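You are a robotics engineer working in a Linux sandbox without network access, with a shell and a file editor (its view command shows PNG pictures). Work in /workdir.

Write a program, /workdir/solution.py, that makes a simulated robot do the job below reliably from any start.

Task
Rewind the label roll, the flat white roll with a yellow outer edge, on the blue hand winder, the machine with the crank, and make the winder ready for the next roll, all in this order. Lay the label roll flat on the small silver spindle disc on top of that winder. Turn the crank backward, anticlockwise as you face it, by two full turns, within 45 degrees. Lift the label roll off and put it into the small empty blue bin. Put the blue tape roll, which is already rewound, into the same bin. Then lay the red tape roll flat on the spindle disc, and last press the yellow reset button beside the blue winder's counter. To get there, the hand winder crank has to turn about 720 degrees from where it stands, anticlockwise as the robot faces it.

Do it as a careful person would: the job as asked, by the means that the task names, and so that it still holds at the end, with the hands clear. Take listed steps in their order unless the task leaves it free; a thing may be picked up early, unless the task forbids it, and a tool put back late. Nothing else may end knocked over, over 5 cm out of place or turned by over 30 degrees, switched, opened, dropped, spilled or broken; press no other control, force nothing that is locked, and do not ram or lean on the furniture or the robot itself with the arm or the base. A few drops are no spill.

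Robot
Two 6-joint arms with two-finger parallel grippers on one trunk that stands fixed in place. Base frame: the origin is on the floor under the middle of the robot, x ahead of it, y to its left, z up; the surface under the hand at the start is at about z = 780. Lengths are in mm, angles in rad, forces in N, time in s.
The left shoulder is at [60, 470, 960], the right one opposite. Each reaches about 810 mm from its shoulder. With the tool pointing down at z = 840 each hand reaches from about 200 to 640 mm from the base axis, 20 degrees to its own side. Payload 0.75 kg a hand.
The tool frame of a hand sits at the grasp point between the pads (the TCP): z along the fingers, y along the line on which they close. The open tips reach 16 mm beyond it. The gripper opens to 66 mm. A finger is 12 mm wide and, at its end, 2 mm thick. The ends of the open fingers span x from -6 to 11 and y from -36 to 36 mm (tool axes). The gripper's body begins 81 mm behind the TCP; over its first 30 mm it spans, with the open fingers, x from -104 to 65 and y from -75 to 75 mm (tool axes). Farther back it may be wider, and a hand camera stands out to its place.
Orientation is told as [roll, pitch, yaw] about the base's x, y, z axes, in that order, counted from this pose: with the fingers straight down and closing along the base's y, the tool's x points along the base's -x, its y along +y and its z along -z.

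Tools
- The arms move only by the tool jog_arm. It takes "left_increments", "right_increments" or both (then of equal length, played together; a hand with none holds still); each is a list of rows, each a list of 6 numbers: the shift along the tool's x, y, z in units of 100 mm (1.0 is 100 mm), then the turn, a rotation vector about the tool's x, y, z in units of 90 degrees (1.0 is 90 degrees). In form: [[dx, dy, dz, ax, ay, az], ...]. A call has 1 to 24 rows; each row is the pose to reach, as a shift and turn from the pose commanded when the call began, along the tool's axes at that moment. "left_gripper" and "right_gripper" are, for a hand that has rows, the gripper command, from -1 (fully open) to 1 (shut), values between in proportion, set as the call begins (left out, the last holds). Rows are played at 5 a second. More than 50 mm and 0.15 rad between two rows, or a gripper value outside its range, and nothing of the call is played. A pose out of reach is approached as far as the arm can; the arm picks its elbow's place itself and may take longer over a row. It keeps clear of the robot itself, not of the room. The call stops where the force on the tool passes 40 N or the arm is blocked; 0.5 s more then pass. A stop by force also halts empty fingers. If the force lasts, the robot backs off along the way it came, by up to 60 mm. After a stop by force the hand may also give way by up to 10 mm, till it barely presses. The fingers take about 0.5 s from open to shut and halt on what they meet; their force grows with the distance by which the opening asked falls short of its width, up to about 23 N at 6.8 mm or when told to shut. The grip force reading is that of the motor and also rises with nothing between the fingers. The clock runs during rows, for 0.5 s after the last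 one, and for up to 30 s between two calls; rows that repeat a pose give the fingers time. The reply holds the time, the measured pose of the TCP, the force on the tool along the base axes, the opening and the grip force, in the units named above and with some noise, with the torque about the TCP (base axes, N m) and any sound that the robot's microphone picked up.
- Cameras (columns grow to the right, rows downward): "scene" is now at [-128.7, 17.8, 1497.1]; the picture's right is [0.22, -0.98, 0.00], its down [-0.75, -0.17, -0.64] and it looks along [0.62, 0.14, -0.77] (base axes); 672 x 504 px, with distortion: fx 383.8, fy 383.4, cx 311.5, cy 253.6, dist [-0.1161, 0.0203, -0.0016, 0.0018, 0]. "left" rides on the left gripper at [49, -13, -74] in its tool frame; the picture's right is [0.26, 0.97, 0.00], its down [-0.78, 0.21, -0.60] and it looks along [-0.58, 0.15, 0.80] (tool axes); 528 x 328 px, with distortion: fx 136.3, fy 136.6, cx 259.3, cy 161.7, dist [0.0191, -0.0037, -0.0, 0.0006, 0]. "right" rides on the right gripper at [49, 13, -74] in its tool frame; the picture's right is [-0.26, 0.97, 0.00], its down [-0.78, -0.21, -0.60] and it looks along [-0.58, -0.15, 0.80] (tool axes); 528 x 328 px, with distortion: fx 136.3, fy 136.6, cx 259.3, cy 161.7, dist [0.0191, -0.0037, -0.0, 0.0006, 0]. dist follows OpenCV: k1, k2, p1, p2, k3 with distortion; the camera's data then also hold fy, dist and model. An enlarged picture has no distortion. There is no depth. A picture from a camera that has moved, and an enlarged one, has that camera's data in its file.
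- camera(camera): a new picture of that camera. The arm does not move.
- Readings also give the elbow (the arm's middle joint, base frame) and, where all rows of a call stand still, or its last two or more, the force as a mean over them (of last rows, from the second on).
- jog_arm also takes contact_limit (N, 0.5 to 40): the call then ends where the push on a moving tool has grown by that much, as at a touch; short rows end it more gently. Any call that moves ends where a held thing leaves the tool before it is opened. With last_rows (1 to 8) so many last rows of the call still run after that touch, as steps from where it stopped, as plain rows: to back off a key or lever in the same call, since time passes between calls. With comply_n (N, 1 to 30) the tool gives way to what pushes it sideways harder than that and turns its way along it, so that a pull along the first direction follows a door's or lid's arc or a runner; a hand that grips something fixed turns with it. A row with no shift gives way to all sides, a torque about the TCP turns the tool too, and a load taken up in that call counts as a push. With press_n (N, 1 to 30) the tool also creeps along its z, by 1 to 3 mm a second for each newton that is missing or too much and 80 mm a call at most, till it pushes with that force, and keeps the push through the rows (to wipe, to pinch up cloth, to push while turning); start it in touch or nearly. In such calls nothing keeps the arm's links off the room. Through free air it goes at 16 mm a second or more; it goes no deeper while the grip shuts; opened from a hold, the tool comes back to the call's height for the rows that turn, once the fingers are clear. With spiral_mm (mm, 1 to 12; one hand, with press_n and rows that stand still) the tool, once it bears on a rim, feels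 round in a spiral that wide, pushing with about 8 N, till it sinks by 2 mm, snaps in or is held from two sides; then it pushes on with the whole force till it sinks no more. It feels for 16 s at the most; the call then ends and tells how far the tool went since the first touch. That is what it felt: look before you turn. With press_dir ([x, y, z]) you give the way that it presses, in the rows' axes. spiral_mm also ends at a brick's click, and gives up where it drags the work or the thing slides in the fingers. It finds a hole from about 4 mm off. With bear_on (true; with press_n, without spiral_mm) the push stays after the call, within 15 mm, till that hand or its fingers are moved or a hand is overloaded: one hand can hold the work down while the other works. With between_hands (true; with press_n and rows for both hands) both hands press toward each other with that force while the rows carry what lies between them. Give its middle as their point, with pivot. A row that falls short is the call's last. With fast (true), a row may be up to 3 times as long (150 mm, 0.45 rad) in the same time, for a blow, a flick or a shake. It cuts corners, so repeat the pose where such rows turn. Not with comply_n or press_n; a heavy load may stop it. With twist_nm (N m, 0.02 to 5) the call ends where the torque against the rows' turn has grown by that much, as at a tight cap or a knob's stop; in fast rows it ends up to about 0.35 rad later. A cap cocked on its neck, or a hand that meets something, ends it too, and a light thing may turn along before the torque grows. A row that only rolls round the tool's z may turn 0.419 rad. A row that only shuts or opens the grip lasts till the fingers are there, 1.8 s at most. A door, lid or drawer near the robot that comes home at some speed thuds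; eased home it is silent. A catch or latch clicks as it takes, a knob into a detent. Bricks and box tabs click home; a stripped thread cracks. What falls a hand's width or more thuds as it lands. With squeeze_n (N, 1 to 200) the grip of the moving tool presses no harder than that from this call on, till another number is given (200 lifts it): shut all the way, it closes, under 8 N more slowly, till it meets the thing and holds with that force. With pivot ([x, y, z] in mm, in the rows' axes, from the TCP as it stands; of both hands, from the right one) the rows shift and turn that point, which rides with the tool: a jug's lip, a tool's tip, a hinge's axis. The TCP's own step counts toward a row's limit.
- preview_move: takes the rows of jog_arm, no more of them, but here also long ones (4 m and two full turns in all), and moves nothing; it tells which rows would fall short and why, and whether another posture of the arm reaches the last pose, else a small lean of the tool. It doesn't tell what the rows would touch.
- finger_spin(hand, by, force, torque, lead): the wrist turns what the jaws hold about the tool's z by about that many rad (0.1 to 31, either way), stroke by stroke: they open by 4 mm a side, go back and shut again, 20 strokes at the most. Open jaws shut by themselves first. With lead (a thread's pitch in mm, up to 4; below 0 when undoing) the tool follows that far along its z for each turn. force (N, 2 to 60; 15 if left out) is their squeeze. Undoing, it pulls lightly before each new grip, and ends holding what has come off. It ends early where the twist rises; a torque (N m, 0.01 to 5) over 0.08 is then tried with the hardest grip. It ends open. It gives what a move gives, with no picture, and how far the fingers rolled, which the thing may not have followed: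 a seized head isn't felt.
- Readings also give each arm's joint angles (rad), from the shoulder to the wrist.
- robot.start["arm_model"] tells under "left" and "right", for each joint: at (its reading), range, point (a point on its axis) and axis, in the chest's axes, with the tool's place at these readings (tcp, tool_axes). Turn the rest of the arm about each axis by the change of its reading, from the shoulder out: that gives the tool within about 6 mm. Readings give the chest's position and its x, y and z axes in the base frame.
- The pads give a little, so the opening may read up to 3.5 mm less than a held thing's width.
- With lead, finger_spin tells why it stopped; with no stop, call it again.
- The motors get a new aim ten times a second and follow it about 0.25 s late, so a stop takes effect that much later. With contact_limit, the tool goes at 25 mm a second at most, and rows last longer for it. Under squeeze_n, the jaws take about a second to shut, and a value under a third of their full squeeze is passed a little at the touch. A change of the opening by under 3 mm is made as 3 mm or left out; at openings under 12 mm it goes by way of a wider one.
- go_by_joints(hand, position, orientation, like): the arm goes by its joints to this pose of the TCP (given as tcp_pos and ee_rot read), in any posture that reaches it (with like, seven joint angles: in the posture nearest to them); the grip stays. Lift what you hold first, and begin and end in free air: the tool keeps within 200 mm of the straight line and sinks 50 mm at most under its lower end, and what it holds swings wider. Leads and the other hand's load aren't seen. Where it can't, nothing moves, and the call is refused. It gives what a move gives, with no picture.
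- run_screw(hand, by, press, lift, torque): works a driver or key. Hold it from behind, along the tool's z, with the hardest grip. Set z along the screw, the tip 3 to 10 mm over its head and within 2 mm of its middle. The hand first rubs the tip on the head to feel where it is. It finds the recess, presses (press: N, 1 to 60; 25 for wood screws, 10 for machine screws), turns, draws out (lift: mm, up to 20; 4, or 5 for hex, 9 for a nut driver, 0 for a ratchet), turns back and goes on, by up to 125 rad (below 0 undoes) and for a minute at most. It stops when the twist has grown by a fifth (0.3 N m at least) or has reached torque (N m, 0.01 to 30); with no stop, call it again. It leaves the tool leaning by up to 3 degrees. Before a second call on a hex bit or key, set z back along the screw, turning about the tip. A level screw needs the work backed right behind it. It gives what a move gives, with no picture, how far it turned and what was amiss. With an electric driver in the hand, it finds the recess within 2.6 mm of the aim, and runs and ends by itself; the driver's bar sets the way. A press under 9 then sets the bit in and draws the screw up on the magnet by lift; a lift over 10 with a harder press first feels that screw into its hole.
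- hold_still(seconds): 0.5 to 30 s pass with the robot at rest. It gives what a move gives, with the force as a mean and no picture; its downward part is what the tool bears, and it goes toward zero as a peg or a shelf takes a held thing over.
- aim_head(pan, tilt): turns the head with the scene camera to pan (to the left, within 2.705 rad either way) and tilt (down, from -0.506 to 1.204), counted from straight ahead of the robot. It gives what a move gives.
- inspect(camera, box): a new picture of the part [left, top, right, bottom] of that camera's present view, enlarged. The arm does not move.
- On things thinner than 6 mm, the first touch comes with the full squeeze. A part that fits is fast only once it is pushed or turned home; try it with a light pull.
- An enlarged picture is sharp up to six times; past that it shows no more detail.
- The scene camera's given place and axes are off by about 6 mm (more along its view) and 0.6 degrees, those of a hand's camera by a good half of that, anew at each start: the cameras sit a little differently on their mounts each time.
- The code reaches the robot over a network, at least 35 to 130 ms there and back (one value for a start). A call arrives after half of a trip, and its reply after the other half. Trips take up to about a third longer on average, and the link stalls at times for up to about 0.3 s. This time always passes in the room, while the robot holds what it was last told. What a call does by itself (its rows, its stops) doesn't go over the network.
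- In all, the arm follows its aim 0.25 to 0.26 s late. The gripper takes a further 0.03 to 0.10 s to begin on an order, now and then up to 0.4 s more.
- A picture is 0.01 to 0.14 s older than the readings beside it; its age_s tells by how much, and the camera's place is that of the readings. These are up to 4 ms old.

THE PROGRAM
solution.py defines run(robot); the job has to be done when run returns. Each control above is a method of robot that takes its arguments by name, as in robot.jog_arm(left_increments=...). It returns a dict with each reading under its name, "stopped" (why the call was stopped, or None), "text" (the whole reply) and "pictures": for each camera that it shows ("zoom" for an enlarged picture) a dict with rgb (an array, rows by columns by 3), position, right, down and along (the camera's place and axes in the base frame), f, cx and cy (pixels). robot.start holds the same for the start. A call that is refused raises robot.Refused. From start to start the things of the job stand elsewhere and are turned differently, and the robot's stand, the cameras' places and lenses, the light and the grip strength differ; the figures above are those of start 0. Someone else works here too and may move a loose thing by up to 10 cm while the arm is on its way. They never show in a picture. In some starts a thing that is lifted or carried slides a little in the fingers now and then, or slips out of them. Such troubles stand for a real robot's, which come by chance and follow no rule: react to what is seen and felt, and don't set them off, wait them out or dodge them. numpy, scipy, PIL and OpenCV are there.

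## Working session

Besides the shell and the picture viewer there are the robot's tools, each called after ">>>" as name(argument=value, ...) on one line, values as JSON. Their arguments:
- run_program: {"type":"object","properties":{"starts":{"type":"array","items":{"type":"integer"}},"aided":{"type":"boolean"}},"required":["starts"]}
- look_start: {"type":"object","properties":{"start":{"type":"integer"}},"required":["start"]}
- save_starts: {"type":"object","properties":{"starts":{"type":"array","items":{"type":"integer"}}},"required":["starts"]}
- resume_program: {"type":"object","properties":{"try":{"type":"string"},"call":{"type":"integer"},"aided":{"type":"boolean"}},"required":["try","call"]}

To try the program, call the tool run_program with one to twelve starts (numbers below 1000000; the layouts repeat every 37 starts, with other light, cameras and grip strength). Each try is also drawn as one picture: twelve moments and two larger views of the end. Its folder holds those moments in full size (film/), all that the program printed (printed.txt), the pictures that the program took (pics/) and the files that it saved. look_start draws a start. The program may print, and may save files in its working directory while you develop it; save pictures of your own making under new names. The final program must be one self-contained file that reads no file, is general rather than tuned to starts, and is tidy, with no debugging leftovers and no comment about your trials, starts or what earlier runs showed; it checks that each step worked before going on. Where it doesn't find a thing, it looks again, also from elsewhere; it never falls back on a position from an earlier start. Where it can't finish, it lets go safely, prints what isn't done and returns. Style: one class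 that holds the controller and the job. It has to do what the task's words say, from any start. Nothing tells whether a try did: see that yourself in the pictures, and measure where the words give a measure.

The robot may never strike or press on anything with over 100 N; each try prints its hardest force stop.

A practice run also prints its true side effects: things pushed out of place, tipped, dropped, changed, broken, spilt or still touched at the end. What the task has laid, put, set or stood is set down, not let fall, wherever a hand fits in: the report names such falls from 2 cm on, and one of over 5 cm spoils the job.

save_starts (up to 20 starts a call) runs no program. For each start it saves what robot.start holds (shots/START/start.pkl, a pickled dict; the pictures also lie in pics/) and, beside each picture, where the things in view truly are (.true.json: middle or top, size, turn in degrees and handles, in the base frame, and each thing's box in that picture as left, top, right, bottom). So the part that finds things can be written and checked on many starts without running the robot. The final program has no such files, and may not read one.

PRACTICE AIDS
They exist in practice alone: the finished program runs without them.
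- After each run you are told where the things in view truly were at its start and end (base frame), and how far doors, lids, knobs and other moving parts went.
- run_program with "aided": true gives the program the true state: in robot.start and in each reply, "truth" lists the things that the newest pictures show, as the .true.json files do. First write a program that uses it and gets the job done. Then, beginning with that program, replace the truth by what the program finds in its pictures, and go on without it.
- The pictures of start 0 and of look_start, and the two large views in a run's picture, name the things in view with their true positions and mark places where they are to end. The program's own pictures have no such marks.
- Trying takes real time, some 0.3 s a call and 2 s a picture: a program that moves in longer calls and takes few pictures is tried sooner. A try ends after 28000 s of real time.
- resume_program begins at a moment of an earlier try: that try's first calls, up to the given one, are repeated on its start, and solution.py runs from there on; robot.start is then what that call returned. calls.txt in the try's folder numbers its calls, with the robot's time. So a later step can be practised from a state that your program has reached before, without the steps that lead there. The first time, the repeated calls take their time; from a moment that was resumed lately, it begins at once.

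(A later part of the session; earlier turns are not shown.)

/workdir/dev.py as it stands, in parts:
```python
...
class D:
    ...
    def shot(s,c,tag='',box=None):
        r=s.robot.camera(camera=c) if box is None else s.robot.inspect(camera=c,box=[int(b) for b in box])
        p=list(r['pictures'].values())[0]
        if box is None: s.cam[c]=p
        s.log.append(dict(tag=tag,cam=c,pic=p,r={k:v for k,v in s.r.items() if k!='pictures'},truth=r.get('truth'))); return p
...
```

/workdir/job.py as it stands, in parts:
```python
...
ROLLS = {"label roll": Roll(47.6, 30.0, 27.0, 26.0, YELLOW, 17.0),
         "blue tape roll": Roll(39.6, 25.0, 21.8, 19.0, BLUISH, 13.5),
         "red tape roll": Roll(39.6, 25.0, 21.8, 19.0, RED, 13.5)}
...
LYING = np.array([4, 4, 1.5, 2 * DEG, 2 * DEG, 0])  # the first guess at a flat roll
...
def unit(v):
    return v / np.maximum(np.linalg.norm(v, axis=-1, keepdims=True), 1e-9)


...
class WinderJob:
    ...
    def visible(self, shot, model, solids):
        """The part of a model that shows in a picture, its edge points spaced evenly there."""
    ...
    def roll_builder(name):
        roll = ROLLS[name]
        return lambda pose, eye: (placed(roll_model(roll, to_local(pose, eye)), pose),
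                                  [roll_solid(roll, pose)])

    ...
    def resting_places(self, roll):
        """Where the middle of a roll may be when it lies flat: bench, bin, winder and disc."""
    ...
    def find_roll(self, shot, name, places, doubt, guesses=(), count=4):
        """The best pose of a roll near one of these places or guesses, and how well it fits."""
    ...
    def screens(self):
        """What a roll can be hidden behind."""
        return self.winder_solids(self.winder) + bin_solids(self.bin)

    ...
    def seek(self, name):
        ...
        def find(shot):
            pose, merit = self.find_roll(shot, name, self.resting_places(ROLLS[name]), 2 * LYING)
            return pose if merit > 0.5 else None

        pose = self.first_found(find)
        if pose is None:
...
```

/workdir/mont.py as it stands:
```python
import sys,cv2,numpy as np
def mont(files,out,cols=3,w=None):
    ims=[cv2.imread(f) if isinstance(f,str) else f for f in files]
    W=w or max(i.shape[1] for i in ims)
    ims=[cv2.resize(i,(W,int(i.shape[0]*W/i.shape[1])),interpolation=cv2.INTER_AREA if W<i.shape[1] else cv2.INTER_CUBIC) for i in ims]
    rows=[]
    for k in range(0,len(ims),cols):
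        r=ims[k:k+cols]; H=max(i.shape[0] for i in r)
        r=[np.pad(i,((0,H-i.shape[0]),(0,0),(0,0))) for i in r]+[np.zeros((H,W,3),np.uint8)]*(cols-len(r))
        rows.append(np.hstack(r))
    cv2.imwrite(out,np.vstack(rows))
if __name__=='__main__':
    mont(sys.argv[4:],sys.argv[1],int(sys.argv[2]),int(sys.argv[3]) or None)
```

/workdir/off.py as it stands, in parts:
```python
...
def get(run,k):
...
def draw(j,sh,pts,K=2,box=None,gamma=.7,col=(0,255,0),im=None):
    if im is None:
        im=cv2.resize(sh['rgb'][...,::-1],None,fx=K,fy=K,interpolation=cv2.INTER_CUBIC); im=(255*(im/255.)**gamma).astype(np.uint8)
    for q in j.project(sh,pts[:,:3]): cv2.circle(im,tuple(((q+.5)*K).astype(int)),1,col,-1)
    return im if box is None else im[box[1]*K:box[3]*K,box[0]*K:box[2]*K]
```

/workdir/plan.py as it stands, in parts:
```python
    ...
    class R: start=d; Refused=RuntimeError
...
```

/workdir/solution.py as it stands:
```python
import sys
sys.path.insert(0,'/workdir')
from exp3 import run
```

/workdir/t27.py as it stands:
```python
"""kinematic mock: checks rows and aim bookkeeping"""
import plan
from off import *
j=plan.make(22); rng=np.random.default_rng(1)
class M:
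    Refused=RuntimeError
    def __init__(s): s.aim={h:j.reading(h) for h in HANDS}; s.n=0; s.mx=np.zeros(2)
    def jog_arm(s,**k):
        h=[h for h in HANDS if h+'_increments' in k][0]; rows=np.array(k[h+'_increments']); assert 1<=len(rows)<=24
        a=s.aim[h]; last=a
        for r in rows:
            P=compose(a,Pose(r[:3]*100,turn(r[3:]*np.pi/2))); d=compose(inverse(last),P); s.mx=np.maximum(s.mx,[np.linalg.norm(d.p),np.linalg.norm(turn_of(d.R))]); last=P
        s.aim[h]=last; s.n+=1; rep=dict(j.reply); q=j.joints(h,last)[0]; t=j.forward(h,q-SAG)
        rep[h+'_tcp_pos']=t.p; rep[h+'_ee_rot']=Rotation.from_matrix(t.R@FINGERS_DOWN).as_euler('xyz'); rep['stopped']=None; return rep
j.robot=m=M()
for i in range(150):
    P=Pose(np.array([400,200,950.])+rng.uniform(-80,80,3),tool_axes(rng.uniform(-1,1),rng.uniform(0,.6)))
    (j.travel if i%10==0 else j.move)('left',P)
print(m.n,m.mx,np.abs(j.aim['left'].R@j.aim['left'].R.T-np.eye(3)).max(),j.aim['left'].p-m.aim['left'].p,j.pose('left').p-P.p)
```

```bash
cd /workdir && sed -n 1280,1682p job.py
```

```text
    def destinations(self, name, goal):
        """Each place to take a roll to: its kind, pose, the cost after it and its grips' costs."""
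        options = [(goal, place, 0.0, self.grip_costs(name, place))
                   for place in self.goal_places(name, goal)]
        direct = np.min([option[3] for option in options], 0)
        if not self.load and (direct + self.grip_costs(name, self.rolls[name])).min() < RELAY_COST:
            return options
        relay = RELAY_COST * (1 + self.relays ** 2)
        for place, cramped in self.relay_places(name):
            if self.load or np.linalg.norm(place.p - self.rolls[name].p) > 30:
                costs = self.grip_costs(name, place)
                options.append(("bench", place, relay + cramped + (costs + direct).min(), costs))
        return options

    # -------------------------------------------------------------------------- moving a roll

    def pick(self, name, options):
        roll = ROLLS[name]
        onward = np.min([after + costs for _, _, after, costs in options], 0)
        total = self.grip_costs(name, self.rolls[name]) + onward + self.whim(len(GRIPS))
        if total.min() > 2 * TOO_COSTLY:
            raise Retry(f"there is no way to take the {name}")
        hand, tilt, side = GRIPS[total.argmin()]
        grip = wall_grip(roll, tilt, side)
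        solids = self.solids(name, self.rolls[name])
        self.rolls[name] = self.best_yaw(hand, grip, self.rolls[name], open_gap(roll), solids)[1]
        self.set_gap(hand, open_gap(roll))

        def above(height):
            return compose(self.rolls[name], raised(grip, height))

        self.travel(hand, above(HOVER + 10))
        for span, height in ((110, roll.depth + 14), (30, 0)):
            self.sight_roll(hand, name, span)
            self.move(hand, above(roll.depth + 14), within=2.5)
            self.move(hand, above(height), step=6, within=2.5)
        self.set_gap(hand, 0)
        lifted = self.within_reach(hand, raised(above(0), HOVER))
        del self.rolls[name]
        if not 6 < self.gap(hand) < roll.radius - roll.hole + 7:
            self.set_gap(hand, open_gap(roll))
            raise Retry(f"the grip missed the {name}")
        self.load, self.fumbles = Load(hand, name, grip), 0
        self.move(hand, lifted, step=10)

    def draw_nearer(self, hand, name):
        """Drags a roll that lies too far off for a grip, with the shut fingertips in its hole."""
        roll, place = ROLLS[name], self.rolls[name].p
        out = unit((place - self.shoulder[hand]) * [1, 1, 0])
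        angles = np.arange(-45, 46, 15) * DEG
        ways = -DRAG_LENGTH * about(Z, angles) @ out
        tracks = place + ways[:, None] * np.linspace(0.3, 1, 5)[:, None]
        room = clearance(tracks, self.solids(but=name), roll.radius + 15).min(1)
        way = ways[np.argmax(room - 5 * np.abs(angles))]

        def hook(height, tilt=DRAG_TILTS[0]):
            R = tool_axes(np.arctan2(out[1], out[0]), tilt)
            tips = self.rolls[name].p - 10 * out + (roll.height / 2 + height) * Z
            return self.within_reach(hand, Pose(tips - R @ TIP, R), REACH - 5)

        self.set_gap(hand, open_gap(roll))
        self.travel(hand, hook(HOVER))
        self.sight_roll(hand, name, 110)
        self.move(hand, hook(16))
        self.sight_roll(hand, name, 30)
        if (self.rolls[name].p - to_base(hook(-11), TIP)) @ out > roll.radius - 4:
            raise Retry(f"the {name} is out of reach")
        self.set_gap(hand, 0)
        self.move(hand, hook(-11), step=5)
        self.rolls[name] = Pose(self.rolls[name].p + way, np.eye(3))
        self.move(hand, hook(-9, DRAG_TILTS[1]), step=8)
        self.move(hand, hook(HOVER, DRAG_TILTS[1]), step=8)

    def plan_put(self, options):
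        """The best of these places for the held roll: its kind, its middle and the roll's frame."""
        hand, name, grip = self.load
        roll, plans = ROLLS[name], []
        for kind, place, after, _ in options:
            solids = self.solids(work=place)
            for lean in np.array([0, -5, 5, -10, 10]) * DEG:
                leant = compose(Pose(Z * roll.radius * abs(lean), about(Y, lean)), grip)
                cost, frame = self.best_yaw(hand, leant, place, open_gap(roll) - 6, solids)
                cost += self.tilt_cost(place, lean_of(leant)) + (lean / 0.1) ** 2
                plans.append((cost + after, kind, frame, lean))
        cost, kind, frame, lean = min(plans, key=lambda plan: plan[0])
        if cost > 4 * TOO_COSTLY:
            raise Retry(f"there is no way to lay the {name} down")
        aside = 3.0 * np.sign(grip.p[1]) * (kind == "disc")  # keeps the inner finger off the pin
        offset = np.array([0, aside, roll.radius * abs(lean)])
        return kind, frame.p, compose(frame, Pose(offset, about(Y, lean)))

    def way_into_bin(self, hand, tool):
        """The level offset from a pose in the bin at which hand and load best pass the rim."""
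        steps = np.arange(-24, 25, 4)
        offsets = grid(steps, steps, [0]) @ self.bin.R.T
        points = np.vstack([to_base(raised(tool, z), self.outline(hand)) for z in (62, 38)])
        room = clearance(points + offsets[:, None], bin_solids(self.bin, THICK_WALL), 16).min(1)
        reach = self.reach_for(hand, Pose(tool.p + offsets + 74 * Z, tool.R))
        cost = excess(reach, REACH - 8, 3) + 0.1 * np.linalg.norm(offsets, axis=1) - room
        return offsets[cost.argmin()]

    def put(self, options):
        """Takes the held roll to the best of these places and sets it down there."""
        hand, name, _ = self.load
        if options[0][0] == "disc" and hand == "left":
            self.expect_winder()
        shot = self.look(hand)
        kind, place, frame = self.plan_put(options)
        high, middle, low = DESCENTS[kind]
        entry = self.way_into_bin(hand, compose(frame, self.load.grip)) if kind == "bin" else 0

        def above(height, aside=entry):
            return compose(Pose(frame.p + aside + height * Z, frame.R), self.load.grip)

        if kind == "bench":
            self.travel(hand, self.within_reach(hand, above(high)))
            self.look(hand)
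        else:
            build, pose, sight = {"disc": (self.build_winder, self.winder, self.sight_winder),
                                  "bin": (self.build_bin, self.bin, self.sight_bin)}[kind]
            hover = self.within_reach(hand, above(high))
            self.travel(hand, self.vantage(hand, shot, hover, build, pose))
            sight(hand, FAR)
            self.move(hand, self.within_reach(hand, above(high)))
            self.move(hand, above(middle), step=8, within=2.5)
            if not self.still_there(hand, build, pose):
                sight(hand, FAR)
        self.move(hand, above(middle), step=8, within=2.5)
        if kind == "bin":
            if self.push(hand, above(middle), -Z, middle - low, 6.0, 12.0) < middle - low - 12:
                raise Retry(f"the {name} catches on the bin's rim")
            self.move(hand, above(low, aside=0), step=5, free=False)
        else:
            self.move(hand, above(low), step=8, within=2.5)
        sunk = self.push(hand, above(low, aside=0), -Z, low + 32, 4.0, 7.0, low - 6, 14.0)
        if not -22 < low - sunk < (35 if kind == "bin" else 14):
            raise Retry(f"the {name} does not come to rest where it should")
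        self.relays += kind == "bench"
        self.release(place)

    def push(self, hand, start, direction, length, stride, lag, least=-np.inf, early_lag=np.inf):
        """Feels along a line till the tool trails by lag, and relaxes; gives how far it got.

        Short of the least distance, where no touch is due yet, the tool has to trail by early_lag.
        """
        got = 0.0
        for distance in np.arange(stride, length + 0.1, stride):
            try:
                self.move(hand, Pose(start.p + distance * direction, start.R), step=60, free=False)
            except Retry:
                if self.load and self.gap(hand) < 4:
                    raise
                return max(got, (self.pose(hand).p - start.p) @ direction)
            got = (self.pose(hand).p - start.p) @ direction
            if distance - got > (lag if got >= least else early_lag):
                break
        self.relax(hand)
        return got

    def relax(self, hand):
        """Takes the load off the arm without moving it."""
        self.follow(hand, self.joints_now(hand), 60, free=False)

    def release(self, place):
        hand, name, grip = self.load
        x, y, _ = compose(self.pose(hand), inverse(grip)).p
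        self.set_gap(hand, self.gap(hand) + 14)
        self.load = None
        self.rolls[name] = Pose(np.array([x, y, place[2]]), np.eye(3))
        self.move_by(hand, 20 * Z, step=6)
        self.move(hand, self.within_reach(hand, raised(self.pose(hand), HOVER - 15)))

    def withdraw(self):
        """Takes both hands back from where a step went wrong."""
        self.surveyed, self.fumbles = None, self.fumbles + 1
        if self.load and self.gap(self.load.hand) < 4:
            self.load = None
        for hand in HANDS:
            pose = self.pose(hand)
            room = clearance(to_base(pose, hand_points(0)), self.solids()).min()
            if room < 25 or pose.p[2] < TABLE + 50:
                if not self.holds(hand):
                    self.set_gap(hand, max(self.gap(hand), 36))
                way = Z if self.holds(hand) else unit(Z * 0.5 - pose.R[:, 2])
                self.move(hand, self.within_reach(hand, Pose(pose.p + 40 * way, pose.R)), step=8)

    def bring(self, name, goal):
        """One leg of a roll's way to the disc or the bin; true if it is there already."""
        self.survey()
        if self.load and (self.load.name != name or self.fumbles > 3):
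            self.set_aside()
            return False
        if not self.load and name not in self.rolls:
            self.seek(name)
        if self.lies(name, goal):
            return True
        if not self.load and self.rolls[name].p[2] < TABLE + 20:
            ranges = {h: np.hypot(*(self.as_read(h, self.rolls[name]).p - self.shoulder[h])[:2])
                      for h in HANDS}
            if min(ranges.values()) > GRIP_RANGE:
                self.draw_nearer(min(ranges, key=ranges.get), name)
                return False
        options = self.destinations(name, goal)
        if not self.load:
            self.pick(name, options)
        self.put(options)
        return False

    def set_aside(self):
        """Lays the held roll on a free part of the bench."""
        places = self.relay_places(self.load.name)
        self.put([("bench", place, cost, None) for place, cost in places])

    # ---------------------------------------------------------------------- crank and button

    def crank_pose(self, angle, lean, back=0.0):
        """The tool on the crank's handle, leaning sideways about it, or drawn back from it."""
        R = self.winder.R @ about(X, lean) @ tool_axes(0.0, CRANK_TILT)
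        p = to_base(self.winder, handle_place(angle) + CRANK_GRIP * X)
        return Pose(p - (3 + back) * R[..., 2], R)

    def look_at_crank(self):
        """Reads the crank's angle in the scene camera, within half a turn of what it was."""
        self.park("left")
        shot = self.zoom(to_base(self.winder, grid((-100, 0), (-80, 80), (10, 160))))
        eye = to_local(self.winder, shot["frame"].p)
        angles = self.crank + np.arange(-180, 180) * DEG
        scores = [self.match(shot, placed(crank_model(angle, eye), self.winder), self.winder.p,
                             np.zeros((1, 6)))[0] @ [1, 0.3] for angle in angles]
        if max(scores) < 0.45:
            raise Retry("the crank is not in sight")
        self.crank = angles[np.argmax(scores)]

    def plan_stroke(self, hand):
        """The angle to turn the crank to with the next grip, and the hand's lean at its start."""
        to_go = self.crank_goal - self.crank
        lengths = np.sign(to_go) * np.minimum(np.arange(30, 76, 15) * DEG, abs(to_go))
        lengths, leans = grid(lengths, np.arange(-20, 61, 5) * DEG).T
        solids, outline, costs = self.solids(but="crank"), hand_points(CRANK_GAP), []
        for turned in np.outer(np.linspace(0, 1, 7), lengths):
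            poses = self.crank_pose(self.crank + turned, leans - turned)
            costs.append(self.costs(hand, poses, outline, solids, -CRANK_BACK * poses.R[..., 2]))
        best = np.argmin(np.max(costs, 0) + np.mean(costs, 0) - np.abs(lengths) / (12 * DEG))
        return self.crank + lengths[best], leans[best]

    def sweep_handle(self, hand, angles, leans, back, **options):
        poses = self.crank_pose(np.linspace(*angles, 13), np.linspace(*leans, 13), back)
        self.follow(hand, self.joints_for(hand, poses)[1:], **options)

    def stroke(self, hand, end, lean):
        """Turns the held crank, giving way to where its circle is felt to run."""
        angles, shift = np.linspace(self.crank, end, 4), self.shift[hand]
        leans = lean + self.crank - angles
        for i in range(3):
            self.crank = angles[i + 1]
            self.sweep_handle(hand, angles[i:i + 2], leans[i:i + 2], 0, step=13, free=False)
            error = self.pose(hand).p - self.crank_pose(self.crank, leans[i + 1]).p
            along = self.winder.R @ [0, np.cos(self.crank), -np.sin(self.crank)]
            self.shift[hand] = self.shift[hand] - error + along * (error @ along)
        self.shift[hand] = shift
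        self.relax(hand)

    def wind(self):
        """Turns the crank toward its goal; true if it is there already.

        The handle is fixed to its crank, so the hand turns with it and grips anew for each stroke.
        """
        hand, goal, lean = "left", self.crank_goal, None
        if not self.bring("label roll", "disc"):
            return False
        self.look_at_crank()
        if abs(goal - self.crank) < 12 * DEG:
            return True
        self.set_gap(hand, CRANK_GAP)
        self.expect_winder()
        for _ in range(24):
            if abs(goal - self.crank) < 8 * DEG:
                break
            last_lean, (end, lean) = lean, self.plan_stroke(hand)
            if last_lean is None:
                self.travel(hand, self.crank_pose(self.crank, lean, 60))
                self.sight_winder(hand, FAR)
                self.move(hand, self.crank_pose(self.crank, lean, CRANK_BACK))
            else:
                self.sweep_handle(hand, [self.crank] * 2, (last_lean, lean), CRANK_BACK, step=20)
            self.sight_crank(hand)
            self.move(hand, self.crank_pose(self.crank, lean), step=8, within=3)
            self.set_gap(hand, 0)
            if not 10 < self.gap(hand) < 26:
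                raise Retry("the grip missed the crank's handle")
            start = self.crank
            self.stroke(hand, end, lean)
            lean -= end - start
            self.set_gap(hand, CRANK_GAP)
            self.move_by(hand, -CRANK_BACK * self.pose(hand).R[:, 2], step=10)
        self.move_by(hand, -20 * self.pose(hand).R[:, 2])
        return False

    def press_reset(self):
        """Presses the button with the shut fingertips; true if it was felt to go home."""
        hand, inward = "left", self.winder.R[:, 0]
        self.expect_winder()
        stances = grid(np.arange(-40, 21, 10), (55, 62, 69, 76)) * DEG
        R = np.array([self.winder.R @ tool_axes(yaw, tilt) for yaw, tilt in stances])
        p = to_base(self.winder, BUTTON + Z) - R @ NOSE
        cost = sum(self.costs(hand, Pose(p - back * inward, R), hand_points(gap), self.solids(),
                              -30 * inward) for back, gap in ((10, 0), (35, FULL_GAP)))
        best = np.argmin(cost + 8 * (1 - R[:, :, 2] @ inward))

        def before_button(distance, height=0.0):
            return Pose(p[best] - distance * inward + height * Z, R[best])

        self.set_gap(hand, FULL_GAP)
        self.travel(hand, before_button(60, 30))
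        self.sight_winder(hand, FAR)
        self.move(hand, before_button(25), step=10, within=3)
        self.sight_winder(hand, NEAR)
        self.set_gap(hand, 0)
        self.move(hand, before_button(8), step=8, within=2)
        pushed = self.push(hand, before_button(8), inward, 8 + BUTTON_TRAVEL + 9, 2.5, 4.0, 11.0)
        self.move(hand, before_button(50), step=10)
        return 2 < pushed - 8 < BUTTON_TRAVEL + 4.5

    # ------------------------------------------------------------------------------- the job

    def get_ready(self):
        """Clears the view, finds the winder and learns the errors of the hands."""
        for hand in HANDS:
            self.restate_aim(hand, self.reading(hand))
            self.park(hand)
            self.calibrate_camera(hand)
        for self.pan in (0.12, 0.5, -0.3):
            self.face(self.pan)
            self.winder = self.find_winder()
            if self.winder:
                break
        else:
            raise Retry("the winder is not in sight")
        self.look_at_crank()
        self.crank_goal = self.crank + 4 * np.pi
        self.survey()
        lookout = Pose(np.array([-150.0, -40, 190]), tool_axes(-0.15, 30 * DEG))
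        self.travel("left", compose(self.winder, lookout))
        self.sight_winder("left", 1.7 * FAR)
        self.error_at_winder = self.shift["left"], self.twist["left"]
        self.usual_shift = 0.6 * self.shift["left"]  # the scene camera's share of that error
        self.shift["right"] = self.usual_shift
        return True

    def all_in_place(self):
        """True if all rolls are where they are to end; else one of them is moved on."""
        return all(self.bring(name, goal) for name, goal in END_PLACES.items())

    def finish(self):
        return self.all_in_place() and self.press_reset() and self.all_in_place()

    def persist(self, step, tries=20):
        """Repeats a step, with a new look each time, till it reports that it is done."""
        troubled, self.setbacks, self.relays = False, 0, 0
        for _ in range(tries):
            try:
                if troubled:
                    troubled = False
                    self.withdraw()
                if step():
                    return True
            except (Retry, self.robot.Refused, ValueError, LookupError, cv2.error) as why:
                troubled, self.setbacks = True, self.setbacks + 1
                print(f"A step went wrong: {why}")
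        return False

    def let_go(self):
        """Lays down what is held and takes the hands clear."""
        self.withdraw()
        if self.load:
            self.set_aside()
        for hand in HANDS:
            self.set_gap(hand, FULL_GAP)
            self.park(hand)
        return True

    def run(self):
        def moving(name, goal):
            return f"take the {name} to the {goal}", partial(self.bring, name, goal)

        steps = [("find the winder and the bin", self.get_ready),
                 moving("label roll", "disc"),
                 ("turn the crank back by two turns", self.wind),
                 moving("label roll", "bin"),
                 moving("blue tape roll", "bin"),
                 moving("red tape roll", "disc"),
                 ("press the reset button", self.finish)]
        while steps and self.persist(steps[0][1]):
            steps.pop(0)
        if steps:
            self.persist(self.let_go, tries=4)
            print("Not done: " + "; ".join(title for title, _ in steps) + ".")
        else:
            print("The job is done.")


def run(robot):
    WinderJob(robot).run()
```

```bash
cd /workdir && cat exp3.py && cat off.py && ls runs | tail -8 && ls runs/020_start9* && cat runs/020_start9*/log.txt | cut -c1-200 | tail -50
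```

```text
"""dev experiment: visits all lookouts and logs what they find; then takes a roll found from a lookout"""
import dbg,os,re
from job import *
def fn(s):
    s.persist(s.get_ready); s.survey(); known=dict(s.rolls); b=s.bin; best={}
    def find(shot):
        o=s.find_bin(shot); s.log('LOOK',shot['cam'],'bin',None if o is None else (o.p-b.p).round())
        for name in ROLLS:
            s.rolls={n:p for n,p in known.items() if n!=name}
            pose,merit=s.find_roll(shot,name,s.resting_places(ROLLS[name]),2*LYING)
            s.log('LOOK',shot['cam'],name,round(merit,2),(pose.p-known[name].p).round())
        s.rolls=dict(known)
    s.persist(lambda:s.first_found(find) or True,2)
def run(robot): dbg.run(robot,fn)
import pickle,glob,cv2,numpy as np
import job
from job import *
from mont import mont
np.set_printoptions(precision=2,suppress=True,linewidth=200)
class Rb:
    Refused=RuntimeError
def get(run,k):
    d=glob.glob(f'/workdir/runs/{run}*')[0] if not run.startswith('/') else run
    raw,st,truth=pickle.load(open(f'{d}/raw/{k:03d}.pkl','rb'))
    j=WinderJob.__new__(WinderJob); j.setbacks=j.relays=j.fumbles=0; j.__dict__.update(st); j.random=np.random.default_rng(0); j.robot=Rb(); j.mount.setdefault('scene',ORIGIN); j.trim={h:np.zeros(6) for h in HANDS}
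    sh=dict(raw); sh['rgb']=cv2.imdecode(raw['png'],1); sh['mask']=np.ones(sh['rgb'].shape[:2],np.float32)
    j.overview=getattr(j,'overview',sh); white=getattr(j,'white',np.ones(3))
    if sh['cam'] in HANDS:
        for fg in finger_points(j.gap(sh['cam'])): j.blank(sh,to_base(j.pose(sh['cam']),fg))
        white=np.median(sh['rgb'][sh['mask']==0],0)+10
    j.add_maps(sh,white)
    j.picture=lambda *a,**k:dict(sh); j.zoom=lambda *a:dict(sh)
    return j,sh,truth
def draw(j,sh,pts,K=2,box=None,gamma=.7,col=(0,255,0),im=None):
    if im is None:
        im=cv2.resize(sh['rgb'][...,::-1],None,fx=K,fy=K,interpolation=cv2.INTER_CUBIC); im=(255*(im/255.)**gamma).astype(np.uint8)
    for q in j.project(sh,pts[:,:3]): cv2.circle(im,tuple(((q+.5)*K).astype(int)),1,col,-1)
    return im if box is None else im[box[1]*K:box[3]*K,box[0]*K:box[2]*K]
019_start4
019_start52
019_start53
019_start65
019_start83
019_start90
020_start15
020_start9
calls.txt
film
film.png
log.txt
ov
pics
printed.txt
raw
solution.py
c24 t38  find_bin #10 [408 -115 780][-0 -0 170] ['[0.74 0.81]', '[0.42 0.96]', '[0.48 0.83]']
c24 t38  LOOK scene bin [ 9. -0. -0.]
c24 t38  find_roll #10 label roll [426 49 793][1 -1 -0] 0.88 ['[0.88 0.86]', '[0.35 0.22]', '[0.24 0.25]']
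c24 t38  LOOK scene label roll 0.88 [9. 1. 0.]
c24 t38  find_roll #10 blue tape roll [584 -75 789][-0 0 0] 0.52 ['[0.56 0.81]', '[0.55 0.82]', '[0.53 0.83]']
c24 t38  LOOK scene blue tape roll 0.52 [11. -0. -0.]
c24 t38  find_roll #10 red tape roll [680 -194 790][1 1 -0] 0.83 ['[0.83 0.97]', '[0.39 0.13]', '[0.23 0.14]']
c24 t38  LOOK scene red tape roll 0.83 [13. -1.  0.]
c28 t45  find_bin #12 [389 -116 780][-0 0 169] ['[0.65 0.90]', '[0.40 0.81]', '[0.36 0.87]']
c28 t45  LOOK scene bin [-10.  -1.   0.]
c28 t45  find_roll #12 label roll [411 46 792][0 -0 -0] 0.83 ['[0.83 0.87]', '[0.27 0.26]', '[0.32 0.22]']
c28 t45  LOOK scene label roll 0.83 [-6. -1.  0.]
c28 t45  find_roll #12 blue tape roll [566 -76 789][0 0 0] 0.74 ['[0.74 0.90]', '[0.39 0.56]', '[0.19 0.52]']
c28 t45  LOOK scene blue tape roll 0.74 [-7. -1. -0.]
c28 t45  find_roll #12 red tape roll [660 -194 790][1 1 0] 0.85 ['[0.85 0.97]', '[0.41 0.13]', '[0.27 0.13]']
c28 t45  LOOK scene red tape roll 0.85 [-7. -1. -0.]
c31 t52  gap r 66 -> 66.0
c32 t55  travel r [448 -138 970] err [-1.5 -1.6 -1.6] tilt 0 q [0.70 0.55 1.07 -0.00 1.52 0.73] r549 trim [-0 5 -11 1 7 -1]
c33 t55  find_bin #14 [402 -102 780][-0 -0 172] ['[0.81 1.00]', '[0.67 1.00]', '[0.65 1.00]']
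c33 t55  LOOK right bin [ 3. 13.  0.]
c33 t55  find_roll #14 label roll [415 71 795][5 -2 -0] 0.88 ['[0.88 0.89]', '[0.35 0.22]', '[0.16 0.27]']
c33 t55  LOOK right label roll 0.88 [-2. 23.  3.]
c33 t55  find_roll #14 blue tape roll [576 -54 790][-0 0 0] 0.65 ['[0.66 0.97]', '[0.65 0.97]', '[0.65 0.96]']
c33 t55  LOOK right blue tape roll 0.65 [ 3. 21.  0.]
c33 t55  find_roll #14 red tape roll [673 -170 789][1 1 0] 0.85 ['[0.85 0.97]', '[0.15 0.10]', '[0.00 0.00]']
c33 t55  LOOK right red tape roll 0.85 [ 5. 24. -1.]
c34 t63  travel r [320 -500 1000] err [4.3 1.4 7.7] tilt 15 q [-0.12 -0.47 2.22 0.01 1.11 -0.02] r320 trim [-3 6 -1 0 4 -5]
c36 t64  gap l 66 -> 66.0
c37 t68  travel l [435 162 970] err [-1.1 1.2 -1.2] tilt 0 q [-0.70 0.50 1.16 0.03 1.52 -0.65] r537 trim [0 4 -9 1 6 1]
c38 t68  find_bin #15 [412 -106 780][-0 -0 172] ['[0.72 1.00]', '[0.72 0.85]', '[0.70 0.86]']
c38 t68  LOOK left bin [13.  9. -0.]
c38 t68  find_roll #15 label roll [426 55 792][-0 -1 0] 0.93 ['[0.93 1.00]', '[0.69 0.17]', '[0.46 0.23]']
c38 t68  LOOK left label roll 0.93 [ 9.  7. -1.]
c38 t68  find_roll #15 blue tape roll [634 140 937][4 21 0] 0.71 ['[0.70 0.52]', '[0.70 0.53]', '[0.71 0.52]']
c38 t68  LOOK left blue tape roll 0.71 [ 61. 215. 147.]
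c38 t68  find_roll #15 red tape roll [836 59 941][0 2 0] 0.00 ['[0.44 0.15]', '[0.34 0.15]', '[0.27 0.15]']
c38 t68  LOOK left red tape roll 0.0 [168. 252. 151.]
c39 t76  travel l [320 500 1000] err [1.4 0.8 8.0] tilt 15 q [0.05 -0.48 2.23 0.07 1.12 -0.04] r319 trim [-0 11 -2 -1 3 1]
c41 t77  gap l 66 -> 66.0
c42 t79  travel l [502 441 970] err [-1.4 0.1 -1.2] tilt 0 q [-0.10 0.32 1.44 0.05 1.39 -0.05] r492 trim [0 2 -5 -0 3 1]
c43 t79  find_bin #16 None ['[0.07 0.03]', '[0.06 0.03]', '[0.04 0.03]']
c43 t79  LOOK left bin None
c43 t79  find_roll #16 label roll [775 358 962][0 12 -0] 0.00 ['[0.83 0.17]', '[0.80 0.17]', '[0.76 0.17]']
c43 t79  LOOK left label roll 0.0 [358. 310. 169.]
c43 t79  find_roll #16 blue tape roll [773 340 937][0 17 0] 0.70 ['[0.71 0.32]', '[0.70 0.32]', '[0.69 0.32]']
c43 t79  LOOK left blue tape roll 0.7 [200. 415. 147.]
c43 t79  find_roll #16 red tape roll [848 318 945][2 4 -0] 0.00 ['[0.42 0.13]', '[0.28 0.13]', '[0.81 0.03]']
c43 t79  LOOK left red tape roll 0.0 [181. 511. 156.]
c44 t86  travel l [320 500 1000] err [3.5 0.9 7.2] tilt 15 q [0.05 -0.47 2.23 0.07 1.11 -0.04] r320 trim [-0 5 3 -2 3 -0]
c45 t87  end cpu 40.297306221
```

```bash
cd /workdir && cat > t35.py <<'E'
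from off import *
ims=[]
for run,k in (('020_start9',15),('020_start9',16),('020_start15',15),('020_start15',16)):
    j,sh,truth=get(run,k)
    name='blue tape roll'
    j.rolls={n:p for n,p in j.rolls.items() if n!=name}
    pose,merit=j.find_roll(sh,name,j.resting_places(ROLLS[name]),2*LYING)
    print(run,k,sh['cam'],pose.p,merit)
    m,s=j.roll_builder(name)(pose,sh['frame'].p)
    m=j.visible(sh,m,s+j.screens())
    im=draw(j,sh,m.edges,K=2)
    print(len(m.edges),[(int(c),(m.probes[:,3]==c).sum()) for c in np.unique(m.probes[:,3])])
    ims.append(im)
cv2.imwrite('v/look1.png',np.vstack([np.hstack(ims[:2]),np.hstack(ims[2:])]))
E
python3 t35.py
```

```text
020_start9 15 left [633.79 139.31 936.2 ] 0.7162499434410068
115 [(1, np.int64(31))]
020_start9 16 left [773.42 340.62 936.43] 0.6881416447651323
87 [(1, np.int64(23))]
020_start15 15 left [585.75 265.28 934.15] 0.6871075356788681
104 [(1, np.int64(31))]
020_start15 16 left [476.52 490.89 789.9 ] 0.19057493706726616
169 [(1, np.int64(13)), (4, np.int64(14))]
```

View /workdir/v/look1.png

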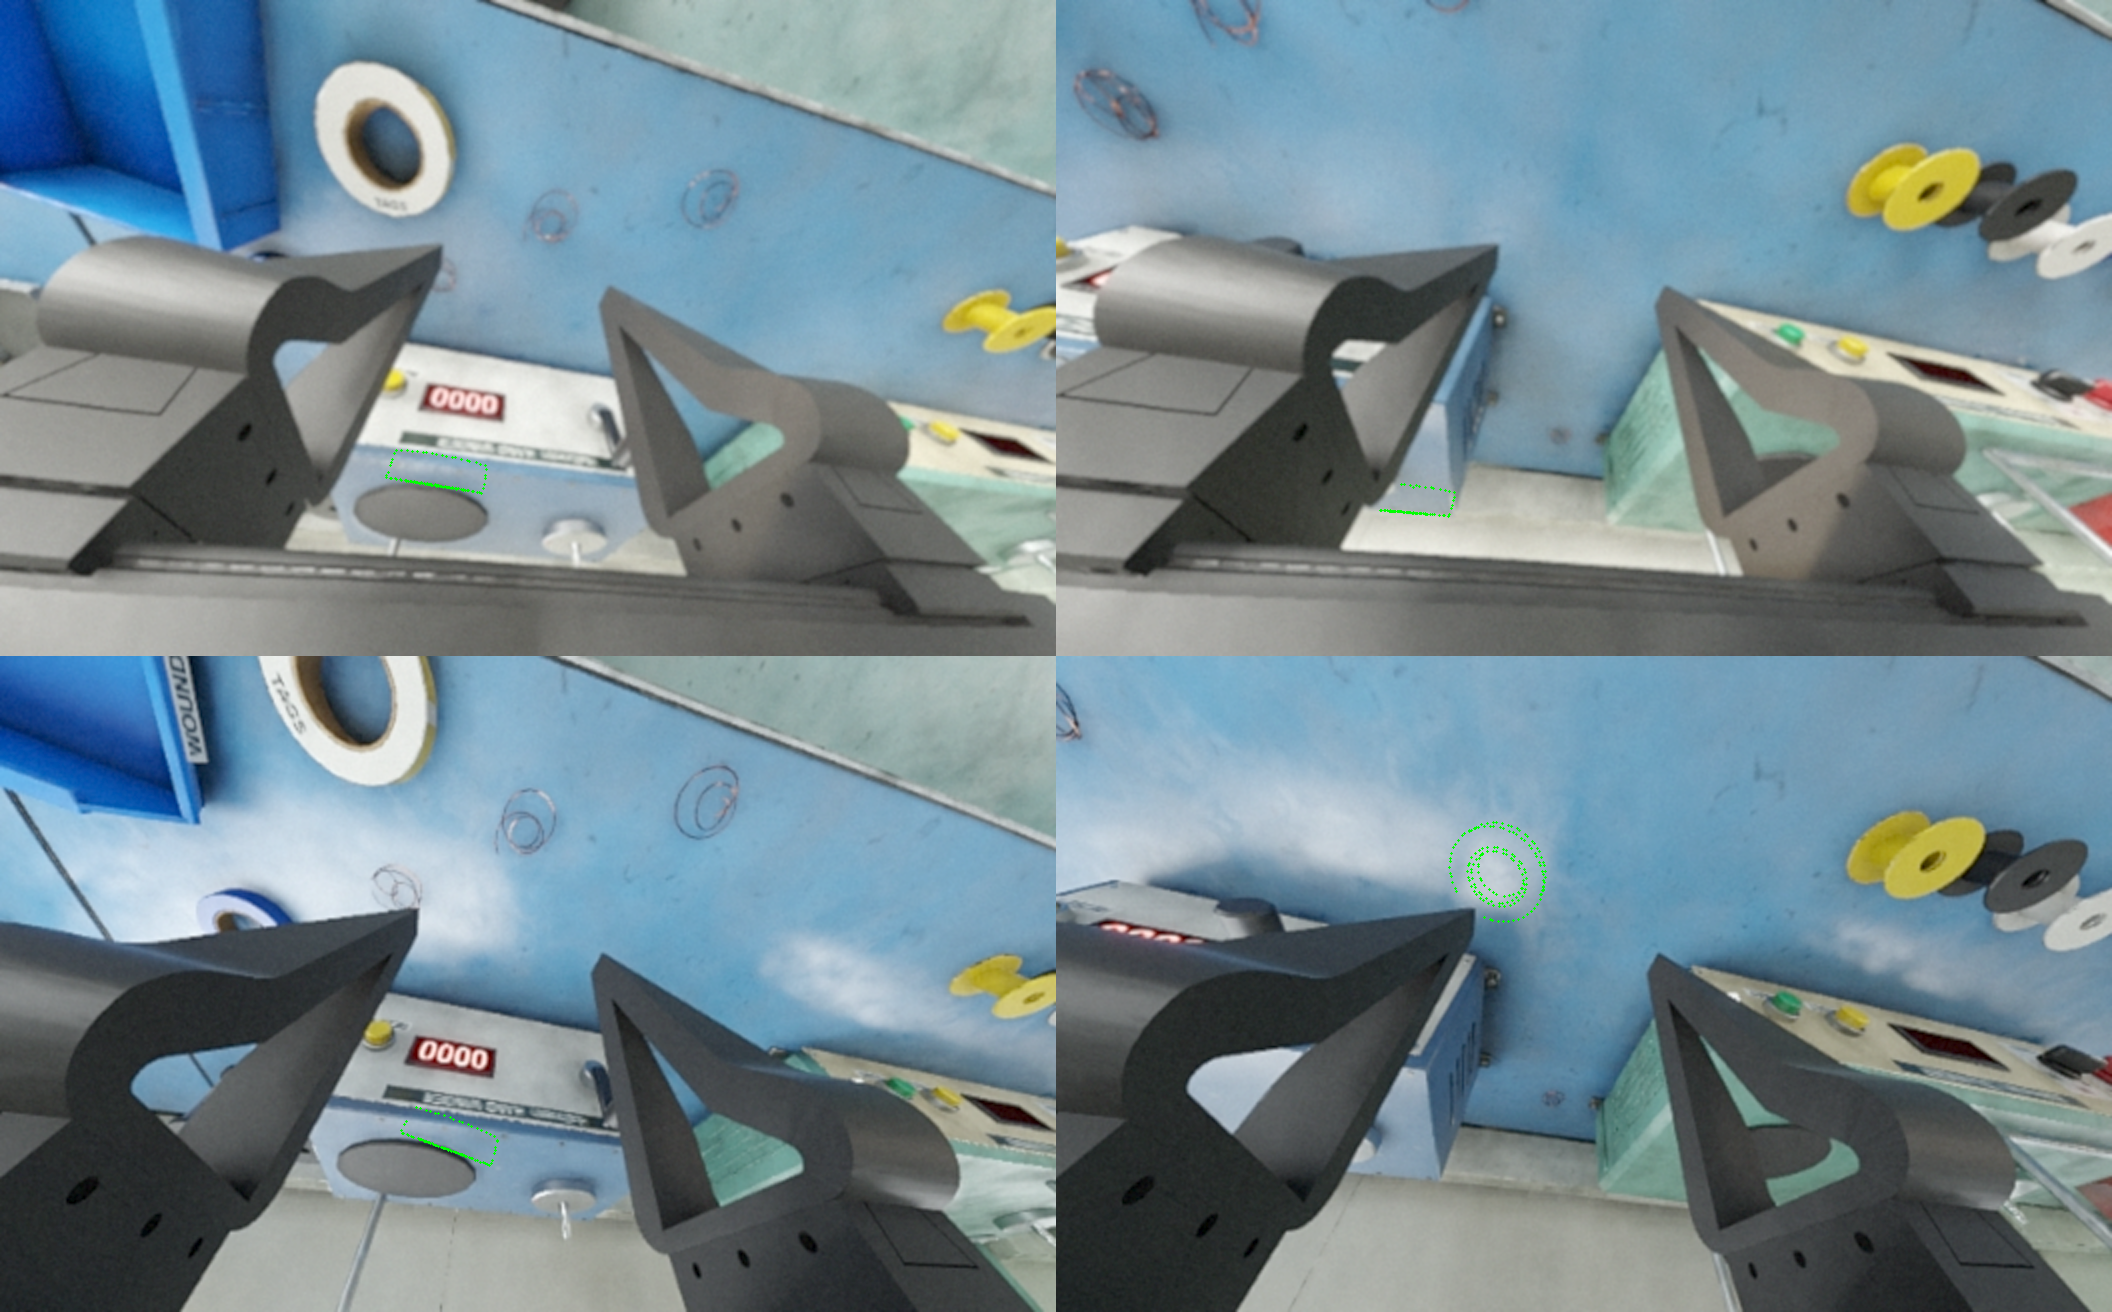

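```bash
cd /workdir && python3 - <<'E'
s=open('job.py').read()
old='''            pose, merit = self.find_roll(shot, name, self.resting_places(ROLLS[name]), 2 * LYING)
            return pose if merit > 0.5 else None
'''
new='''            pose, merit = self.find_roll(shot, name, self.resting_places(ROLLS[name]), 2 * LYING)
            edge_on = abs(unit(shot["frame"].p - pose.p) @ pose.R[:, 2]) < 0.3  # fits any line
            return pose if merit > 0.5 and not edge_on else None
'''
assert s.count(old)==1
open('job.py','w').write(s.replace(old,new))
E
cat > t35b.py <<'E'
from off import *
for run,k in (('020_start9',14),('020_start9',15),('020_start9',16),('020_start15',14),('020_start15',15),('020_start15',16)):
  for name in ROLLS:
    j,sh,truth=get(run,k)
    known=j.rolls.get(name)
    j.rolls={n:p for n,p in j.rolls.items() if n!=name}
    pose,merit=j.find_roll(sh,name,j.resting_places(ROLLS[name]),2*LYING)
    print(run,k,sh['cam'],name,pose.p,round(merit,2),'facing',round(abs(unit(sh['frame'].p-pose.p)@pose.R[:,2]),2))
E
python3 t35b.py; python3 t27.py | tail -3; cp job.py v/job_021.py; cp job.py solution.py; awk 'length>100' job.py | wc -l
```

```text
020_start9 14 right label roll [415.17  70.89 794.92] 0.88 facing 0.83
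020_start9 14 right blue tape roll [576.17 -54.01 789.91] 0.63 facing 0.79
020_start9 14 right red tape roll [ 672.86 -169.68  789.15] 0.85 facing 0.65
020_start9 15 left label roll [425.89  54.69 791.72] 0.93 facing 0.93
020_start9 15 left blue tape roll [633.79 139.31 936.2 ] 0.72 facing 0.04
020_start9 15 left red tape roll [835.38  59.04 941.07] 0.0 facing 0.2
020_start9 16 left label roll [774.58 357.53 961.99] 0.0 facing 0.04
020_start9 16 left blue tape roll [773.42 340.62 936.43] 0.69 facing 0.03
020_start9 16 left red tape roll [847.22 320.26 944.89] 0.0 facing 0.2
020_start15 14 right label roll [319.19 137.6  793.15] 0.91 facing 0.86
020_start15 14 right blue tape roll [520.26  14.14 789.47] 0.69 facing 0.83
020_start15 14 right red tape roll [620.84 -76.36 789.17] 0.85 facing 0.66
020_start15 15 left label roll [318.34 146.23 792.47] 0.92 facing 0.91
020_start15 15 left blue tape roll [585.75 265.28 934.15] 0.69 facing 0.04
020_start15 15 left red tape roll [652.87 247.27 940.79] 0.26 facing 0.3
020_start15 16 left label roll [725.41 472.91 942.58] 0.2 facing 0.23
020_start15 16 left blue tape roll [476.52 490.89 789.9 ] 0.19 facing 0.93
020_start15 16 left red tape roll [783.26 429.86 941.51] 0.13 facing 0.21
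150 [34.88  0.13] 3.3306690738754696e-15 [-0. -0.  0.] [-2.16  0.31  0.93]
0
```

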